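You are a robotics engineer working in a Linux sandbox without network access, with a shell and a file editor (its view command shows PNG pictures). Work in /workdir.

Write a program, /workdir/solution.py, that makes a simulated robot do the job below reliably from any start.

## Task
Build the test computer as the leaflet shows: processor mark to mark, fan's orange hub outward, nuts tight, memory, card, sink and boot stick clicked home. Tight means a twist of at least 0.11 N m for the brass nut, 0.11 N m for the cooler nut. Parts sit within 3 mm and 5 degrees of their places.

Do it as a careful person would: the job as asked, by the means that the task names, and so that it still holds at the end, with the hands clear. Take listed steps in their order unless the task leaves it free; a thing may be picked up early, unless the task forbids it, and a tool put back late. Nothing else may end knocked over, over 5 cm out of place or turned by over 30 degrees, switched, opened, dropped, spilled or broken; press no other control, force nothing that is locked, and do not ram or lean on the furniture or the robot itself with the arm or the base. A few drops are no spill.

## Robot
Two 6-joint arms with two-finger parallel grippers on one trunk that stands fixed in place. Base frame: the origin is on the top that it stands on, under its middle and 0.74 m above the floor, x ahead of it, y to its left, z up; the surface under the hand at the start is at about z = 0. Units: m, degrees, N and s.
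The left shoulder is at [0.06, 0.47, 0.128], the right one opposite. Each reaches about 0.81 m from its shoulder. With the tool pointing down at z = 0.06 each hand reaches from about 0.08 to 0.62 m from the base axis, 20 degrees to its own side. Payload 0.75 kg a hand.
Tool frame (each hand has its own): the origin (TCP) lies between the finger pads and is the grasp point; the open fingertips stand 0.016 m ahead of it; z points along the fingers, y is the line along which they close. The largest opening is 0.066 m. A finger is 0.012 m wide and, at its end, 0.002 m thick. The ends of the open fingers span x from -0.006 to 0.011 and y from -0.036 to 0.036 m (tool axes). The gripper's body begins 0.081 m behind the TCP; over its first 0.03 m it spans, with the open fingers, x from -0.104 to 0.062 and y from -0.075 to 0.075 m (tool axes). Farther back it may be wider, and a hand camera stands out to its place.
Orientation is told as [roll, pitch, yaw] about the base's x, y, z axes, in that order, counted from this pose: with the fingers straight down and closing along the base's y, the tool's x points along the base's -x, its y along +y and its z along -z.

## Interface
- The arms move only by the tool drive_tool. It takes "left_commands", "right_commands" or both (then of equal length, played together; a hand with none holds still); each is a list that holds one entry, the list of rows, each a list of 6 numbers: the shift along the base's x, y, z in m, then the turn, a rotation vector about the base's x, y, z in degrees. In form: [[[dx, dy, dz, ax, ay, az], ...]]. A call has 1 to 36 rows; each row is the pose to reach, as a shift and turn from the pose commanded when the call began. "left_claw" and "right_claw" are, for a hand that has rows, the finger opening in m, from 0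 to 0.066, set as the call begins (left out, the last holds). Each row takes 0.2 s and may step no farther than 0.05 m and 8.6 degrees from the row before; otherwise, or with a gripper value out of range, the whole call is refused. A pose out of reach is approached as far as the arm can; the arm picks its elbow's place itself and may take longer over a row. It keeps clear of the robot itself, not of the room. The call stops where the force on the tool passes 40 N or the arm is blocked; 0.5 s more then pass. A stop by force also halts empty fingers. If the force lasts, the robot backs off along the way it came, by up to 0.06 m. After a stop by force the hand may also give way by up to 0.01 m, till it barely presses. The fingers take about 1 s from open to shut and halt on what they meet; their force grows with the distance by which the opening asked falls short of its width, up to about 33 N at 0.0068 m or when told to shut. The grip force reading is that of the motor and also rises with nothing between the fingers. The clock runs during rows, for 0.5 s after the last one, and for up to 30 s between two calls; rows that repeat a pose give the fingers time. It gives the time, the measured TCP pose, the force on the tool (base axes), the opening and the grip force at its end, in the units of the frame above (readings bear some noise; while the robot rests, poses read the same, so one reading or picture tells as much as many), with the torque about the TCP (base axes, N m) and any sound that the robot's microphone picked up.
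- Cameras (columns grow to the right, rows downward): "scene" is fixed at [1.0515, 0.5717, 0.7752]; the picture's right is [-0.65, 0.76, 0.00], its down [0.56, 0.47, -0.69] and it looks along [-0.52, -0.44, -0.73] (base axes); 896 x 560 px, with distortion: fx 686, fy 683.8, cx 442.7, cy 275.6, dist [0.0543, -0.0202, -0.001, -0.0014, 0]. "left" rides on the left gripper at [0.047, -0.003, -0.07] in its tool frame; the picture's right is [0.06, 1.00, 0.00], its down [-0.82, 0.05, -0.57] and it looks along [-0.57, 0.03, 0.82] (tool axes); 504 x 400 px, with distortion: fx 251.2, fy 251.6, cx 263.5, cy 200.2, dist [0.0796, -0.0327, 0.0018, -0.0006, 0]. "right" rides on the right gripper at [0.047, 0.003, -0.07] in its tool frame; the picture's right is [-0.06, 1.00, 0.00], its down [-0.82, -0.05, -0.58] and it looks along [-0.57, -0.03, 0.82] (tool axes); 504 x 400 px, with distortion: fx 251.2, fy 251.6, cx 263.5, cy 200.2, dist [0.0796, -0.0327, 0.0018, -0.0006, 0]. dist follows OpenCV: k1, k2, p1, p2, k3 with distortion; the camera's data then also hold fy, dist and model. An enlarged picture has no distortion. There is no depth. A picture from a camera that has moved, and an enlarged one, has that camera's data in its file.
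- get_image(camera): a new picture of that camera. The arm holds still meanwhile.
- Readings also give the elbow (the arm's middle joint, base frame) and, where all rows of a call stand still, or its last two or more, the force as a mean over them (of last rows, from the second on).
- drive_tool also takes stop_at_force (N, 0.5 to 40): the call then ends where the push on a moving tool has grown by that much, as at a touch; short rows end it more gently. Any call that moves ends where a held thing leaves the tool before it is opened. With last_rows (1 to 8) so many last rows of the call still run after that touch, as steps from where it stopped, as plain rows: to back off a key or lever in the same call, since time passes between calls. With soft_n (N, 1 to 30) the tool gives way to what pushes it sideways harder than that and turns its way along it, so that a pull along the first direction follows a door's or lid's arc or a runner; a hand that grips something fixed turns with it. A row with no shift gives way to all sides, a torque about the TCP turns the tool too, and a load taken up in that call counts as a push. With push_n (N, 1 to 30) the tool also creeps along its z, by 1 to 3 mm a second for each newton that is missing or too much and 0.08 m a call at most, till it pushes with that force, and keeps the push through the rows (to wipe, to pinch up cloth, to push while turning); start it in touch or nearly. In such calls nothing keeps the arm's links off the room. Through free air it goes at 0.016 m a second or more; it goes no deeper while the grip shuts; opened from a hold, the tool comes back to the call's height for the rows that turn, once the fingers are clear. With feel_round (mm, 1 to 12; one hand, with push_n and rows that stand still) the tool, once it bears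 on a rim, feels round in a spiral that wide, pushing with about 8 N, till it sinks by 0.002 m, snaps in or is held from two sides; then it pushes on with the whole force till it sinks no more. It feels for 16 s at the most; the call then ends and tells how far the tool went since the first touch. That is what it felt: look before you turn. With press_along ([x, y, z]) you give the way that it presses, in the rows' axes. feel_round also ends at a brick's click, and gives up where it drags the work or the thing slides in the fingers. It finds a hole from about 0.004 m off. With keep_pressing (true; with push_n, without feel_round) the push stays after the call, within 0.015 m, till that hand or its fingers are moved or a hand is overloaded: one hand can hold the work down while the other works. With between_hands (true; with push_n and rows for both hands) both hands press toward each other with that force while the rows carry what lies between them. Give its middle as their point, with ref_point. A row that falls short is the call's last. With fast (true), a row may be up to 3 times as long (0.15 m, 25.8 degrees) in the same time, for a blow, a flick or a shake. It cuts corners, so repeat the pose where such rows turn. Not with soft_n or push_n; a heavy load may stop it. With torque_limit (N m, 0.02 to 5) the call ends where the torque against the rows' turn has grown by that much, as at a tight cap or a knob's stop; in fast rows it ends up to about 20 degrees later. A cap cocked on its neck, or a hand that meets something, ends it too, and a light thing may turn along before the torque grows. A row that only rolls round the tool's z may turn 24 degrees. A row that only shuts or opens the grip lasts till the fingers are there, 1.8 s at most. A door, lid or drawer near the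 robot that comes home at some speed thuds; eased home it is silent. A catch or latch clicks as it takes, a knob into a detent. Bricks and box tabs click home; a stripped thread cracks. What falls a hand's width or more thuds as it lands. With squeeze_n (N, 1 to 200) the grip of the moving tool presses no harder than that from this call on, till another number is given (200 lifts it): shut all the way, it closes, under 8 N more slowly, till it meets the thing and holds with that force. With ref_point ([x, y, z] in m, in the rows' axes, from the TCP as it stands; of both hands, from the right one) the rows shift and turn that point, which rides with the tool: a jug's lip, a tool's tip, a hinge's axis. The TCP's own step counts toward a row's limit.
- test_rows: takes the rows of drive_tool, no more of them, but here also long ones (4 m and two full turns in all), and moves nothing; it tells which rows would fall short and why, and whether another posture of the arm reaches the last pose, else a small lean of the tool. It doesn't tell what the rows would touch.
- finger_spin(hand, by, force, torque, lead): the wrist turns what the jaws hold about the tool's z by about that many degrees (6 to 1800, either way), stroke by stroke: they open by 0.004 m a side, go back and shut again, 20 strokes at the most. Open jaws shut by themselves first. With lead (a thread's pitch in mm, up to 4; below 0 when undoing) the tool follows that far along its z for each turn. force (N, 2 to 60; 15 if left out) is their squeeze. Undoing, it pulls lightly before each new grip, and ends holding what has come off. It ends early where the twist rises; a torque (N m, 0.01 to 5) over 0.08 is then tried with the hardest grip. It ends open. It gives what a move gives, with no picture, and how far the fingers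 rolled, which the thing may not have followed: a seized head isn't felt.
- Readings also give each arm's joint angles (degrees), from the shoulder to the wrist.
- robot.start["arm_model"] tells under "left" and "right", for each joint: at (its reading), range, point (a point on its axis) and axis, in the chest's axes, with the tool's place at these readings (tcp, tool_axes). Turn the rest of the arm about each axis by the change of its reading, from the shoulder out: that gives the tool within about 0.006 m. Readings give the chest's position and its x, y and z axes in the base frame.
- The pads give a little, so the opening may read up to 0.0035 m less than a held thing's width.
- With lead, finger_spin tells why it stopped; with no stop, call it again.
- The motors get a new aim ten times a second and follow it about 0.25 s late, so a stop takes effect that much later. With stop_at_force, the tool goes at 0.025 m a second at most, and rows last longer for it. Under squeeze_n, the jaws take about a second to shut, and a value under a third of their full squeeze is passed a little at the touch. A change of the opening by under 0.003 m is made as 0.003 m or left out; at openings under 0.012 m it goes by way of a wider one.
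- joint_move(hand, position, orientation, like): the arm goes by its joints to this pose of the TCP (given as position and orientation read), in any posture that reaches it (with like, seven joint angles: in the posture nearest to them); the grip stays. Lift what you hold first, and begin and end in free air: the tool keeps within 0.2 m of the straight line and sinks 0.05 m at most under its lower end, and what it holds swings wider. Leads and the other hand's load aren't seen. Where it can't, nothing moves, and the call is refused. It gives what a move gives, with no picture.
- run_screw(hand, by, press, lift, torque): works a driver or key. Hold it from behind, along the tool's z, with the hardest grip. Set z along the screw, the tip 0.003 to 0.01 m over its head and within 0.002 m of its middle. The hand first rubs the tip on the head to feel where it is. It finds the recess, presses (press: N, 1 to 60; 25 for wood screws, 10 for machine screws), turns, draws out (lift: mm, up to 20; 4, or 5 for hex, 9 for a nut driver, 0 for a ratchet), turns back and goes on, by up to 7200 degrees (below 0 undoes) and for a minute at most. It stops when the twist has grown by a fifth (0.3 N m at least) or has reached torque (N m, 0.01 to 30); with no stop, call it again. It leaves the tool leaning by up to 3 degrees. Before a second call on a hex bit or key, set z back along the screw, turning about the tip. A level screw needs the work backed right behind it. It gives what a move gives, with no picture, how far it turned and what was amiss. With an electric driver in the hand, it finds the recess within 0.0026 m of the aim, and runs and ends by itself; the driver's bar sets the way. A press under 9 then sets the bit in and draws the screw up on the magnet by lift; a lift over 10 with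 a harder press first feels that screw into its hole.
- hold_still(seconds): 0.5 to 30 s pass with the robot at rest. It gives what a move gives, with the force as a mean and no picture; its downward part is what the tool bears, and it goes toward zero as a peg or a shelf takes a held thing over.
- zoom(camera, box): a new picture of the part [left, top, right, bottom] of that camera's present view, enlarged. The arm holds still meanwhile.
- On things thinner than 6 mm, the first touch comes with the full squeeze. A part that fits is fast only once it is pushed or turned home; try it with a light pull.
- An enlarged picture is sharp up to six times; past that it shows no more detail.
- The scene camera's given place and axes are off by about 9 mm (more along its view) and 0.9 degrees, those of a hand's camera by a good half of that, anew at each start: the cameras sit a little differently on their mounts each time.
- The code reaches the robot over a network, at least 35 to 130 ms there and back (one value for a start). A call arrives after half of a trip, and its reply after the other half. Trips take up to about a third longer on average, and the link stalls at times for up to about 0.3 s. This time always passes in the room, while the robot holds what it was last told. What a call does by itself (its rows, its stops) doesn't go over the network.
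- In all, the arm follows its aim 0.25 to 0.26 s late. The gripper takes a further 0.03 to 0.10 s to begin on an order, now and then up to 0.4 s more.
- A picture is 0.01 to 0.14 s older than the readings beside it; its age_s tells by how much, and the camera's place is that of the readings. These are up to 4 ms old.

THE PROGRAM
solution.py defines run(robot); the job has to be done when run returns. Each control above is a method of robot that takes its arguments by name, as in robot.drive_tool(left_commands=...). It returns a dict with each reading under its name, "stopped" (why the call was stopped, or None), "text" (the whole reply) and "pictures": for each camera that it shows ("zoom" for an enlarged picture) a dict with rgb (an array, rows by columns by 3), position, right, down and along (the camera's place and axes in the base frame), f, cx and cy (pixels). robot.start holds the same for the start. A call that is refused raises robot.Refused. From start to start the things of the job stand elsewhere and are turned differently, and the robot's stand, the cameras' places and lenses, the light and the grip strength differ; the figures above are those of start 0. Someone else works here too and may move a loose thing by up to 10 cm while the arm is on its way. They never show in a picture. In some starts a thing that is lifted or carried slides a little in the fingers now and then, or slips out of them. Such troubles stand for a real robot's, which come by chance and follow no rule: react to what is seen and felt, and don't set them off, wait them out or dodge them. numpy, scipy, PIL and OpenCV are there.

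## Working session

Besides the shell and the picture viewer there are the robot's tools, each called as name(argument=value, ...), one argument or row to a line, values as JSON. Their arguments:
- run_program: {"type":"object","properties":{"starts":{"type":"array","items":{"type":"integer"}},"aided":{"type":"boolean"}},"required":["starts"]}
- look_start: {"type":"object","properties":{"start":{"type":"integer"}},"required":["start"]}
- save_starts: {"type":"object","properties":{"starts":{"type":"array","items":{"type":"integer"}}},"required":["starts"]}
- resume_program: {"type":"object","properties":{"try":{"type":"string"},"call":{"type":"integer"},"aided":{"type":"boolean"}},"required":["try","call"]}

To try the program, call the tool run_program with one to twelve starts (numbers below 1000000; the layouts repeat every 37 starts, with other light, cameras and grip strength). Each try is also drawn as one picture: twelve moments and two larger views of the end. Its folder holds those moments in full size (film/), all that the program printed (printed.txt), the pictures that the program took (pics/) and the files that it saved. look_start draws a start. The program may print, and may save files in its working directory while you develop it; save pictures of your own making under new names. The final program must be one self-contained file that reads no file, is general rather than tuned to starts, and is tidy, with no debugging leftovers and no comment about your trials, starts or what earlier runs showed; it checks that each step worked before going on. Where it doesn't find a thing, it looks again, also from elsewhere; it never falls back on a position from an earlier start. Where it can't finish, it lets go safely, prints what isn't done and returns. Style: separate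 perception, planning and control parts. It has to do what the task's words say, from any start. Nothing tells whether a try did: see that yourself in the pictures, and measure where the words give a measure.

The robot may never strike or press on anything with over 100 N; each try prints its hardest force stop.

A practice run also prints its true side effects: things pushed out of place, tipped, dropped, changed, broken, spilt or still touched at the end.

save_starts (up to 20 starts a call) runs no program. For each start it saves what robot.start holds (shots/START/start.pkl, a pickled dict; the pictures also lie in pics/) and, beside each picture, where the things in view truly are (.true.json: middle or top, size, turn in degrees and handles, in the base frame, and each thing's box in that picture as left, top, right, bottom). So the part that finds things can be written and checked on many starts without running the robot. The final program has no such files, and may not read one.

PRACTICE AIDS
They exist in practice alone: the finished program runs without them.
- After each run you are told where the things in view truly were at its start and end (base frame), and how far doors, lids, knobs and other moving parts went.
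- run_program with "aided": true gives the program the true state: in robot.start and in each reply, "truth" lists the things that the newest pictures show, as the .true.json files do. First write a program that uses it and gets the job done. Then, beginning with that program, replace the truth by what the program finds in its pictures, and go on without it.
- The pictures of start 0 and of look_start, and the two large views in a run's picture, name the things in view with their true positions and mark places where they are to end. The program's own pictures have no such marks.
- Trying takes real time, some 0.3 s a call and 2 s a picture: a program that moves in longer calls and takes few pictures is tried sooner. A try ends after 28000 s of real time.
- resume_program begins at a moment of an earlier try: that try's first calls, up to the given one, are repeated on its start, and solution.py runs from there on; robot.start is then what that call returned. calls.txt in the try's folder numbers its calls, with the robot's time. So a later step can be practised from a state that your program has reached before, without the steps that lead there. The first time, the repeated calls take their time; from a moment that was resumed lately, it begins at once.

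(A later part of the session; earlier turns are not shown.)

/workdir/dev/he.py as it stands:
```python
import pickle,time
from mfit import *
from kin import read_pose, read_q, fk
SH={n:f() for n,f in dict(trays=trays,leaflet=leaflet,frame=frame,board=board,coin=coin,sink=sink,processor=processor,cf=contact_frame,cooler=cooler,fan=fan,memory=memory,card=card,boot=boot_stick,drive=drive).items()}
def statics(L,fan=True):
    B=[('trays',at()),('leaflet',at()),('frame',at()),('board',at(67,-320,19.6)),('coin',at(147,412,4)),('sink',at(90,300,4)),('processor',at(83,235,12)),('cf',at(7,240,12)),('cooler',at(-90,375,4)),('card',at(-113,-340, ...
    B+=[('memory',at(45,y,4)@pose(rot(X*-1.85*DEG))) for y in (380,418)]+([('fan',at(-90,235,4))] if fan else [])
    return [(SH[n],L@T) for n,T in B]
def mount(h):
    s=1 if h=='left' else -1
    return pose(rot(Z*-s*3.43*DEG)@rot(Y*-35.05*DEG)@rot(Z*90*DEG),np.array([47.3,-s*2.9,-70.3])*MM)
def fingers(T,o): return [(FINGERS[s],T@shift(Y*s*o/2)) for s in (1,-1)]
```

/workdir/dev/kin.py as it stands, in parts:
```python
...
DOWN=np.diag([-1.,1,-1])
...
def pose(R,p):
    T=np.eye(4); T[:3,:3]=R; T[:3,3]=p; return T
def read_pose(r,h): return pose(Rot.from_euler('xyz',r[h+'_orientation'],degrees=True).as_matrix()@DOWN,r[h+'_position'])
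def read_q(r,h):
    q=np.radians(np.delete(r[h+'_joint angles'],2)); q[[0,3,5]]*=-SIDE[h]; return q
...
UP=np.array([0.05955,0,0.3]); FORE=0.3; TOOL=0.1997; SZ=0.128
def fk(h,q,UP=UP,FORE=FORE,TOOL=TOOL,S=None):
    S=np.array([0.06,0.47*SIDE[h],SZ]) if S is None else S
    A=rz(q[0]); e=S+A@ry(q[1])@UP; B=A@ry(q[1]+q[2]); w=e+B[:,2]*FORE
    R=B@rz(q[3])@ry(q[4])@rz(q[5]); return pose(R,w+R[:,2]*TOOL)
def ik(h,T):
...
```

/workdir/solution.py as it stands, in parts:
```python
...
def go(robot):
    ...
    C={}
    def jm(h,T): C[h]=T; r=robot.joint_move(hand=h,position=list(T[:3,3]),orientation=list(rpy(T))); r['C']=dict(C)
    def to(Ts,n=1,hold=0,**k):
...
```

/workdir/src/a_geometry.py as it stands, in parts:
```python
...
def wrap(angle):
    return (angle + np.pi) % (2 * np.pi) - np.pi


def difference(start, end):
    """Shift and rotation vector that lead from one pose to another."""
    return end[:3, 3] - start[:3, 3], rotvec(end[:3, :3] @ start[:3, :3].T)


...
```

```bash
cd /workdir; cat > /tmp/b.py <<'E'
from he import *
from kin import ik,UP,DOWN
np.set_printoptions(precision=2,suppress=True,linewidth=200)
def jac(h,q):
    T=fk(h,q); return np.array([np.concatenate(difference(T,fk(h,q+1e-5*e)))/1e-5 for e in np.eye(6)]).T
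def gb(h,q):
    # gravity bases: elbow height, wrist-elbow, tool axis, tool x
    def U(q):
        T=fk(h,q); e=fk(h,q,UP,0,0)[2,3]; w=fk(h,q,UP,.3,0)[2,3]; return np.array([e,w-e,T[2,2]*.1,T[2,0]*.1])
    return np.array([(U(q+1e-5*e)-U(q))/1e-5 for e in np.eye(6)])*9.81
D=[]
for run in ('008_start0','008_start7','007_start0','007_start4','007_start7','007_start16'):
    L=pickle.load(open(f'/workdir/runs/{run}/log.pkl','rb')); bad=set(); qp={}
    for n,k,r in L:
        if n=='joint_move':
            bad.discard(k['hand']); r['C']={k['hand']:pose(Rotation.from_euler('xyz',k['orientation'],degrees=True).as_matrix()@DOWN,k['position'])}
        if r.get('stopped'): bad={'left','right'}
        for h,T in r.get('C',{}).items():
            q=read_q(r,h); e=wrap(ik(h,T)-q)
            if h not in bad and np.abs(e).max()<.1: D.append((h,q,e,np.array(r[h+'_force']),np.array(r[h+'_torque']),run))
print(len(D))
for name in ('pinv3','full'):
    A=[];b=[]
    for h,q,e,F,Tq,run in D:
        J=jac(h,q); M=np.linalg.pinv(J[:3].T) if name=='pinv3' else np.linalg.pinv(J.T)[:3]
        A.append(np.c_[-M*e,M@gb(h,q)]); b.append(F)
    A=np.concatenate(A); b=np.concatenate(b); x=np.linalg.lstsq(A,b,rcond=None)[0]; print(name,x,(A@x-b).reshape(-1,3).std(0),b.reshape(-1,3).std(0))
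    big=np.repeat([abs(d[3][2])>10 for d in D],3); 
    if name=='pinv3': print(np.c_[b[big].reshape(-1,3),(A@x)[big].reshape(-1,3)])
pickle.dump(D,open('/tmp/D.pkl','wb'))
E
./py /tmp/b.py
```

```text
334
pinv3 [ 38.5  144.12 303.93  80.13 189.14  -0.     0.21   0.54   1.57  -0.6 ] [2.74 1.48 3.04] [6.61 3.77 4.47]
[[ -2.3   -1.2   17.8   -1.86  -0.72  13.  ]
 [ -4.9    1.1   26.1   -6.74   1.63  20.51]
 [-10.4    0.5   18.7   -4.39  -1.37  11.46]
 [ -6.1   -1.9   17.7   -3.82  -0.15  13.01]
 [ -4.6   -0.6   16.2   -1.75   0.59  13.09]
 [ -9.2   -3.1   27.2   -9.21  -0.56  20.68]
 [ -8.    -0.8   30.4   -7.26   1.86  24.68]]
full [     34.26      94.6       54.22       4.51     -12.53       1.27       0.67       0.19  -92898.   -174902.71] [2.66 1.57 2.87] [6.61 3.77 4.47]
```

```bash
cd /workdir; ls; ls src dev data runs; wc -l src/*.py dev/*.py
```

```text
data
dev
pics
py
runs
shots
solution.py
src
start0
data:
ba.pkl
board.json
finger.pkl
frame.json
he.pkl
m0.json
m0.png
m16.json
m16.png
m18.json
m18.png
m4.json
m4.png
m7.json
m7.png
p.pkl
pairs.pkl
parts.pkl

dev:
__pycache__
ba.py
fing.py
he.py
kin.py
lib.py
mfit.py
model0.py
model1.py
model2.py
mosaic.py
rec.py

runs:
001_start0
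003_start7
004_start7
005_start4
005_start7
005_start8
006_start0
006_start16
006_start18
006_start4
006_start7
007_start0
007_start16
007_start4
007_start7
008_start0
008_start7

src:
a_geometry.py
b_models.py
c_vision.py
  152 src/a_geometry.py
  196 src/b_models.py
  336 src/c_vision.py
   45 dev/ba.py
   21 dev/fing.py
   12 dev/he.py
   26 dev/kin.py
   35 dev/lib.py
   86 dev/mfit.py
   42 dev/model0.py
   18 dev/model1.py
   56 dev/model2.py
   18 dev/mosaic.py
    9 dev/rec.py
 1052 total
```

```bash
cd /workdir; cat src/a_geometry.py; cat src/b_models.py
```

```text
from dataclasses import dataclass, field

import cv2
import numpy as np
from scipy.spatial import ConvexHull
from scipy.spatial.transform import Rotation

# ======================================================================================
# Geometry
# ======================================================================================

MM = 0.001
DEG = np.pi / 180
X, Y, Z = np.eye(3)
DOWN = np.diag([-1.0, 1.0, -1.0])


def rot(vector):
    return cv2.Rodrigues(np.asarray(vector, float))[0]


def rotvec(matrix):
    return Rotation.from_matrix(matrix[:3, :3]).as_rotvec()


def pose(rotation=None, position=(0, 0, 0)):
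    result = np.eye(4)
    if rotation is not None:
        result[:3, :3] = rotation
    result[:3, 3] = position
    return result


def at(x=0.0, y=0.0, z=0.0, yaw=0.0):
    """A pose given in millimetres and degrees."""
    return pose(rot(Z * yaw * DEG), np.array([x, y, z]) * MM)


def shift(vector):
    return pose(None, vector)


def turn_about(vector, centre):
    rotation = rot(vector)
    return pose(rotation, centre - rotation @ centre)


def inverse(matrix):
    return pose(matrix[:3, :3].T, -matrix[:3, :3].T @ matrix[:3, 3])


def carry(matrix, points):
    return np.asarray(points) @ matrix[:3, :3].T + matrix[:3, 3]


def unit(vectors):
    return vectors / (np.linalg.norm(vectors, axis=-1, keepdims=True) + 1e-12)


def yaw_of(matrix):
    return np.arctan2(matrix[1, 0], matrix[0, 0])


def wrap(angle):
    return (angle + np.pi) % (2 * np.pi) - np.pi


def difference(start, end):
    """Shift and rotation vector that lead from one pose to another."""
    return end[:3, 3] - start[:3, 3], rotvec(end[:3, :3] @ start[:3, :3].T)


def between(start, end, share):
    move, turn = difference(start, end)
    return pose(rot(turn * share) @ start[:3, :3], start[:3, 3] + move * share)


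def ranges(counts):
    """For counts [2, 3]: the owners [0, 0, 1, 1, 1] and the ranks [0, 1, 0, 1, 2]."""
    owner = np.repeat(np.arange(len(counts)), counts)
    return owner, np.arange(len(owner)) - (np.cumsum(counts) - counts)[owner]


@dataclass
class Solid:
    """A convex piece of a thing: its corners in millimetres and its colour."""
    corners: np.ndarray
    colour: tuple
    exact: bool = True


def box(xs, ys, zs, colour, exact=True):
    return Solid(np.array([[x, y, z] for x in xs for y in ys for z in zs], float), colour, exact)


def bevelled(xs, ys, zs, colour, bevel):
    corners = box(xs, ys, zs, colour).corners
    inward = -np.sign(corners - corners.mean(axis=0)) * bevel
    return Solid(np.concatenate([corners + inward * (1 - axis) for axis in (X, Y, Z)]), colour)


def rod(centre, radius, span, colour, axis=2, sides=20, exact=True):
    """A cylinder along one axis; centre holds the two other coordinates in cyclic order."""
    angles = (np.arange(sides) + 0.5) * 2 * np.pi / sides
    corners = np.array([[centre[0] + radius * np.cos(a), centre[1] + radius * np.sin(a), end]
                        for end in span for a in angles])
    return Solid(np.roll(corners, axis + 1, axis=1), colour, exact)


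def walls(xs, ys, zs, thickness, colour):
    """Four walls inside the given outline."""
    (x0, x1), (y0, y1), t = xs, ys, thickness
    return [box((x0, x0 + t), ys, zs, colour), box((x1 - t, x1), ys, zs, colour),
            box(xs, (y0, y0 + t), zs, colour), box(xs, (y1 - t, y1), zs, colour)]


def about(middle, half):
    return middle - half, middle + half


class Shape:
    """A rigid thing as a union of convex solids, with their planes and edges in metres."""

    def __init__(self, solids):
        planes, counts, ends, normals, owners, bounds = [], [], [], [], [], []
        for index, solid in enumerate(solids):
            corners = solid.corners * MM
            hull = ConvexHull(corners)
            alike = np.abs(hull.equations[:, None] - hull.equations[None]).max(axis=2) < 1e-6
            face = alike.argmax(axis=1)
            planes.append(hull.equations[np.unique(face)])
            counts.append(len(planes[-1]))
            bounds.append(box(*zip(corners.min(axis=0), corners.max(axis=0)), None).corners)
            if not solid.exact:
                continue
            facet, corner = np.nonzero(face[:, None] < face[hull.neighbors])
            pairs = hull.simplices[facet[:, None], (corner[:, None] + [1, 2]) % 3]
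            ends.append(corners[pairs])
            normals.append(hull.equations[np.c_[facet, hull.neighbors[facet, corner]], :3])
            owners.append(np.full(len(pairs), index))
        self.solids = solids
        self.planes = np.concatenate(planes)
        self.plane_count = np.array(counts)
        self.first_plane = np.cumsum(counts) - self.plane_count
        self.bounds = np.array(bounds)
        self.colours = np.array([solid.colour for solid in solids], float)
        self.edge_ends = np.concatenate(ends) if ends else np.zeros((0, 2, 3))
        self.edge_normals = np.concatenate(normals) if ends else np.zeros((0, 2, 3))
        self.edge_owner = np.concatenate(owners) if ends else np.zeros(0, int)
        self.low = self.bounds.min(axis=(0, 1))
        self.high = self.bounds.max(axis=(0, 1))
        self.corners = box(*zip(self.low, self.high), None).corners
# ======================================================================================
# Models of the kit and of the hand (millimetres; x ahead, y left, z up as they stand in the trays)
# ======================================================================================

BLUE, DARK_BLUE, TEAL, GREEN = (50, 125, 190), (65, 100, 160), (40, 150, 150), (60, 125, 85)
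WHITE, PALE, STEEL, ALLOY = (225, 225, 225), (205, 205, 203), (185, 185, 185), (170, 172, 177)
GREY, SLATE, BLACK, HOLE = (150, 150, 152), (105, 105, 108), (50, 50, 52), (14, 14, 14)
RED, YELLOW, BRASS, COPPER = (190, 45, 55), (220, 200, 75), (190, 155, 65), (180, 110, 55)
CREAM, BROWN, ORANGE, MAT = (210, 203, 182), (80, 50, 42), (200, 108, 55), (145, 178, 158)


def patch(points, z, colour, exact=True):
    """A flat mark on a level surface."""
    return Solid(np.array([[x, y, level] for x, y in points for level in (z - 0.05, z + 0.03)], float), colour, exact)


def spot(x, y, radius, z, colour, stretch=1.0):
    angles = np.arange(16) * np.pi / 8
    return patch(np.c_[x + stretch * radius * np.cos(angles), y + radius * np.sin(angles)], z, colour)


def stud(x, y, foot, top):
    rings = [rod((x, y), radius, span, STEEL, sides=12).corners
             for radius, span in ((1.9, (foot, top - 1.7)), (1.0, (top - 1, top - 0.3)))]
    return Solid(np.concatenate(rings), STEEL)


def pocket(centre, half, span, wall, chamfer, colour, floor=HOLE):
    """An open box whose mouth is chamfered."""
    (x, y), (half_x, half_y), (foot, top) = centre, half, span
    profile = [(0, foot), (0, top), (wall - chamfer, top), (wall, top - 1.3 * chamfer), (wall, foot)]
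    solids = [box(about(x, half_x - wall / 2), about(y, half_y - wall / 2), (foot, foot + 0.3), floor, False)]
    for side in (1, -1):
        for corners in ([[x + side * (half_x - d), y + end * half_y, z] for d, z in profile for end in (1, -1)],
                        [[x + end * half_x, y + side * (half_y - d), z] for d, z in profile for end in (1, -1)]):
            solids.append(Solid(np.array(corners), colour))
    return solids


def brackets(centre, half, legs, wall, top, colour):
    """Four corner pieces round a rectangle."""
    (x, y), (half_x, half_y) = centre, half
    return [box((x + a * half_x, x + a * (half_x - along_x)), (y + b * half_y, y + b * (half_y - along_y)),
                (0, top), colour)
            for a in (1, -1) for b in (1, -1) for along_x, along_y in ((wall, legs[1]), (legs[0], wall))]


TRAY_X, TRAY_Y, TRAY_FLOOR, TRAY_RIM = (-147.6, 175.3), (195.1, 445.1), 4.0, 11.0
BOARD_STUDS = ((-80, -142), (82, 58))
POST = (-66, 89)
BAYS = ((55, 115), (55, 145))
COOLER_STUDS = ((20, 52), (20, -52))
MEMORY_SLOTS = tuple((21, -104.2 + 9 * index) for index in range(4))


def trays():
    solids = [box((-420, 225), (-590, 590), (-20, 0), MAT, False)]
    for side in (1, -1):
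        ys = sorted(side * np.array(TRAY_Y))
        solids += [box(TRAY_X, ys, (0, TRAY_FLOOR), GREY)] + walls(TRAY_X, ys, (TRAY_FLOOR, TRAY_RIM), 2.8, GREY)
    holders = [((-90, 235), (44, 16), 14, 3), ((-90, 375), (20.8, 20.8), 9.5, 2.5), ((90, 348), (4.6, 8.5), 14, 2),
               ((10, 300), (38.5, 8.3), 25, 2.8), ((10, 340), (38.5, 8.3), 25, 2.8), ((147, 412), (3.6, 12.1), 11.3, 1.8),
               ((45, 380), (70, 6.7), 18, 2.8), ((45, 418), (70, 6.7), 18, 2.8)]
    for centre, half, top, wall in holders:
        solids += pocket(centre, half, (TRAY_FLOOR, top), wall, 0.9, SLATE, SLATE)
    solids += [box(about(7 + x, 2.2), about(240, 28.2), (TRAY_FLOOR, 12), SLATE) for x in (-11.3, 11.3)]
    solids += [box(about(83, 11), about(235, 11), (TRAY_FLOOR, 12), SLATE, False),
               box((-117, -109), about(-340, 48), (TRAY_FLOOR, 11), SLATE, False),
               box((-93, -85), about(-337, 70), (TRAY_FLOOR, 16), SLATE, False)]
    return Shape(solids)


def leaflet():
    face = [[x + back, y, z] for x, z in ((-150, 0), (-270, 285)) for y in (-213, 213) for back in (0, -3)]
    return Shape([Solid(np.array(face, float), WHITE, False)])


def frame():
    solids = [bevelled((-105, 105), (-165, 165), (4, 12), ALLOY, 1.5),
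              box(about(POST[0], 5.8), about(POST[1], 5.8), (12, 138), ALLOY), stud(*POST, 138, 147)]
    solids += [rod(centre, 4.5, (12, 24), BRASS, sides=6)
               for centre in BOARD_STUDS + ((-80, -22), (-80, 58), (20, -137), (20, -42), (82, -142))]
    solids += [stud(*centre, 24, 33) for centre in BOARD_STUDS]
    for centre in BAYS:
        solids += pocket(centre, (39, 8.9), (12, 47), 3.5, 1.7, (68, 66, 65), (68, 66, 65))
    return Shape(solids)


def board():
    solids = [box((-95.4, 95.8), (-114.8, 114.8), (-1.6, 0), DARK_BLUE), box((-92, 94), (-90, 90), (-0.1, 0.01), BLUE),
              spot(-80, -100, 2.4, 0, HOLE), spot(82, 100, 2.4, 0, HOLE),
              patch([(43.8, -40.2), (60.2, -40.2), (60.2, -23.9)], 0, YELLOW),
              box((-58, -48), (-64.2, -30.2), (0, 8.3), WHITE), box((-34.5, 45), (90, 113.6), (0, 31), (160, 160, 160)),
              box(about(20, 19), about(0, 19), (0, 2.7), (80, 80, 82)), box(about(20, 16), about(0, 16), (0, 2.75), BRASS),
              box(about(79, 10), about(45, 15), (0, 1.15), (90, 90, 92))]
    solids += [spot(x, y, 2.85, 0.02, BLACK, 1.4) for x, y in ((-81.3, -82.9), (-81.3, 82.9), (84.2, 82.9))]
    solids += [box(about(-28, 4), about(11 * index, 4), (0, 4.4), (70, 70, 72)) for index in range(-3, 4)]
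    solids += [rod((12 + 11 * index, 82), 3.2, (0, 7.8), STEEL, sides=12) for index in range(-3, 4)]
    solids += brackets((20, 0), (22.25, 22.25), (11.3, 11.3), 3, 4.7, BLACK)
    solids += brackets((79, 45), (14.4, 20.4), (6.5, 12.5), 2.2, 5, WHITE)
    solids += pocket((-80, 20), (3.85, 47.7), (0, 9.3), 2.9, 1.2, WHITE)
    solids += pocket((83, -45.5), (4.3, 8.3), (0, 11.3), 1.8, 0.9, (150, 155, 170), (30, 40, 120))
    solids += pocket((83, -5), (4.1, 12.5), (0, 10.1), 2.2, 0.9, BLACK)
    for centre in COOLER_STUDS:
        solids += [rod(centre, 4.45, (0, 15), BLACK), stud(*centre, 15, 25.3)]
    for index, centre in enumerate(MEMORY_SLOTS):
        solids += pocket(centre, (69.5, 3.6), (0, 7.2), 2.65, 1.1, BLACK if index % 2 else WHITE)
        solids += [box(about(centre[0] + end, 1.8), about(centre[1], 2.9), (0, 11), WHITE) for end in (-71.2, 71.2)]
    return Shape(solids)


def nut(colour):
    return Shape([rod((0, 0), 7.87, (2.9, 12.9), colour, sides=24), rod((0, 0), 4.5, (0, 2.9), colour, exact=False),
                  spot(0, 0, 2.1, 12.9, tuple(0.35 * np.array(colour)))])


def coin():
    return Shape([rod((0, 10), 10, (-1.6, 1.6), STEEL, axis=0, sides=32)])


def sink():
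    fins = [box((-12, 12), about(y, 0.68), (2, 17), BRASS) for y in np.linspace(-17.35, 17.35, 10)]
    return Shape(fins + [box((-12, 12), (-18, 18), (0, 2), BRASS)])


def processor():
    return Shape([box(about(0, 18.8), about(0, 18.8), (0, 1.25), GREEN),
                  box(about(0, 16.45), about(0, 16.45), (1.25, 3.5), GREEN),
                  box(about(0, 16.45), about(0, 16.45), (3.5, 4.65), PALE),
                  patch([(15.9, -15.9), (3, -15.9), (15.9, -3)], 4.65, YELLOW)])


def contact_frame():
    return Shape(walls(about(0, 28), about(0, 28), (0, 6.5), 5.45, RED))


def cooler():
    solids = [box((-40, 40), (-20, 20), (30, 105.5), (120, 120, 120)), box((-40, 40), (-20, 20), (105.5, 106.1), PALE),
              box(about(0, 17.8), about(0, 17.8), (0, 8), COPPER), box((-20, 20), (-14, 14), (8, 30), COPPER, False),
              box((-9.1, 9.1), (-61, 61), (8, 11), PALE)]
    for side in (1, -1):
        solids += [rod((22.1 * side, y), 3, (106.1, 107.4), COPPER, sides=12) for y in (9, -9)]
        solids += [spot(0, 52 * side, 2.7, 11, BLACK),
                   box((41 * side, 43.5 * side), (-48.5, -20), (24, 72), BLACK),
                   box((33 * side, 43.5 * side), (-48.5, -46), (24, 72), BLACK),
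                   box((32 * side, 43.5 * side), (-48.5, -20), (24, 27), BLACK)]
    return Shape(solids)


def fan():
    solids = [box((-40, 40), (8.4 * side, 12.5 * side), (0, 80), CREAM) for side in (1, -1)]
    return Shape(solids + [rod((40, 0), 40, (-8.4, 8.4), CREAM, 1, 24, False),
                           rod((40, 0), 37, (-12.53, 12.53), BROWN, 1, 32),
                           rod((40, 0), 10, (-12.56, 0), ORANGE, 1, 12, False),
                           rod((40, 0), 13, (0, 12.56), CREAM, 1, 12, False)])


def memory():
    return Shape([bevelled((-63.1, 63.1), (-3.3, 3.3), (9, 40), RED, 0.95), box((-66.5, 66.5), (-0.8, 0.8), (0, 31), BLACK),
                  box((44, 60.2), (-3.5, 3.5), (9, 40.2), WHITE)])


def card():
    solids = [box((0.9, 30), (-80, 90.2), (12.2, 105.1), WHITE), box((-0.8, 0.8), (-80.2, 91.5), (8, 105.3), BLACK),
              box((-0.8, 0.8), (-44.5, 44.5), (0, 8), BRASS, False), box((-2, 29), (96.2, 97.2), (4.9, 112), GREY),
              box((3.1, 24.7), (97.2, 122), (110.4, 112), STEEL), spot(14, 111, 2.9, 112, SLATE)]
    for y in (-37.1, 46.9):
        solids += [rod((y, 58.9), 38.3, (29.9, 30.02), BLACK, 0, 32), rod((y, 58.9), 10, (29.9, 30.05), TEAL, 0, 12, False)]
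    return Shape(solids)


def boot_stick():
    return Shape([bevelled((-4.55, 4.55), (-9, 9), (11.5, 45.4), YELLOW, 1.5),
                  box((-2.25, 2.25), (-6, 6), (0, 11.5), STEEL, False)])


def drive():
    labels = [box((-28, 28), about(4.85 * side, 0.03), (38.7, 89), PALE) for side in (1, -1)]
    return Shape([bevelled((-35.1, 35.1), (-4.85, 4.85), (0, 100), TEAL, 0.6)] + labels)


def finger(side):
    """One finger in the tool's axes, with the hand shut."""
    blade = [[-1.3, 0, 15.3], [8.4, 0, 15.3], [-1.3, 1.9, 15.3], [8.4, 1.9, 15.3],
             [-21.2, 5.4, -39], [19.1, 5.4, -39], [-21.2, 25.8, -39], [19.1, 25.8, -39]]
    root = [[x, y, z] for x, z, ys in ((19.1, -39, (5.4, 28)), (22, -46, (6, 34)), (22, -62, (7, 36)), (18, -81, (7, 30)),
                                       (-21.2, -39, (5.4, 26)), (-27, -55, (7, 33)), (-22, -81, (7, 30))) for y in ys]
    return Shape([Solid(np.array(corners) * [1, side, 1], BLACK, False) for corners in (blade, root)])


FINGER_EDGES = np.array([[[8.44, 1.83, 15.2], [18.35, 24.06, -35]], [[-27.06, 7.03, -55], [-1.32, -0.11, 15.2]],
                         [[-1.32, -0.11, 15.2], [8.44, -0.11, 15.2]]]) * MM
FINGERS = {side: finger(side) for side in (1, -1)}
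PALM = Shape([box((-25, 25), (-75, 75), (-112, -81), BLACK, False), box((-25, 25), (-24, 24), (-205, -112), BLACK, False),
              box((-106, -58), (-22, 22), (-130, -88), BLACK, False), box((-60, -25), (-12, 12), (-135, -100), BLACK, False)])
LENS = Shape([box((36, 63), (-14, 14), (-96, -68), BLACK, False)])
```

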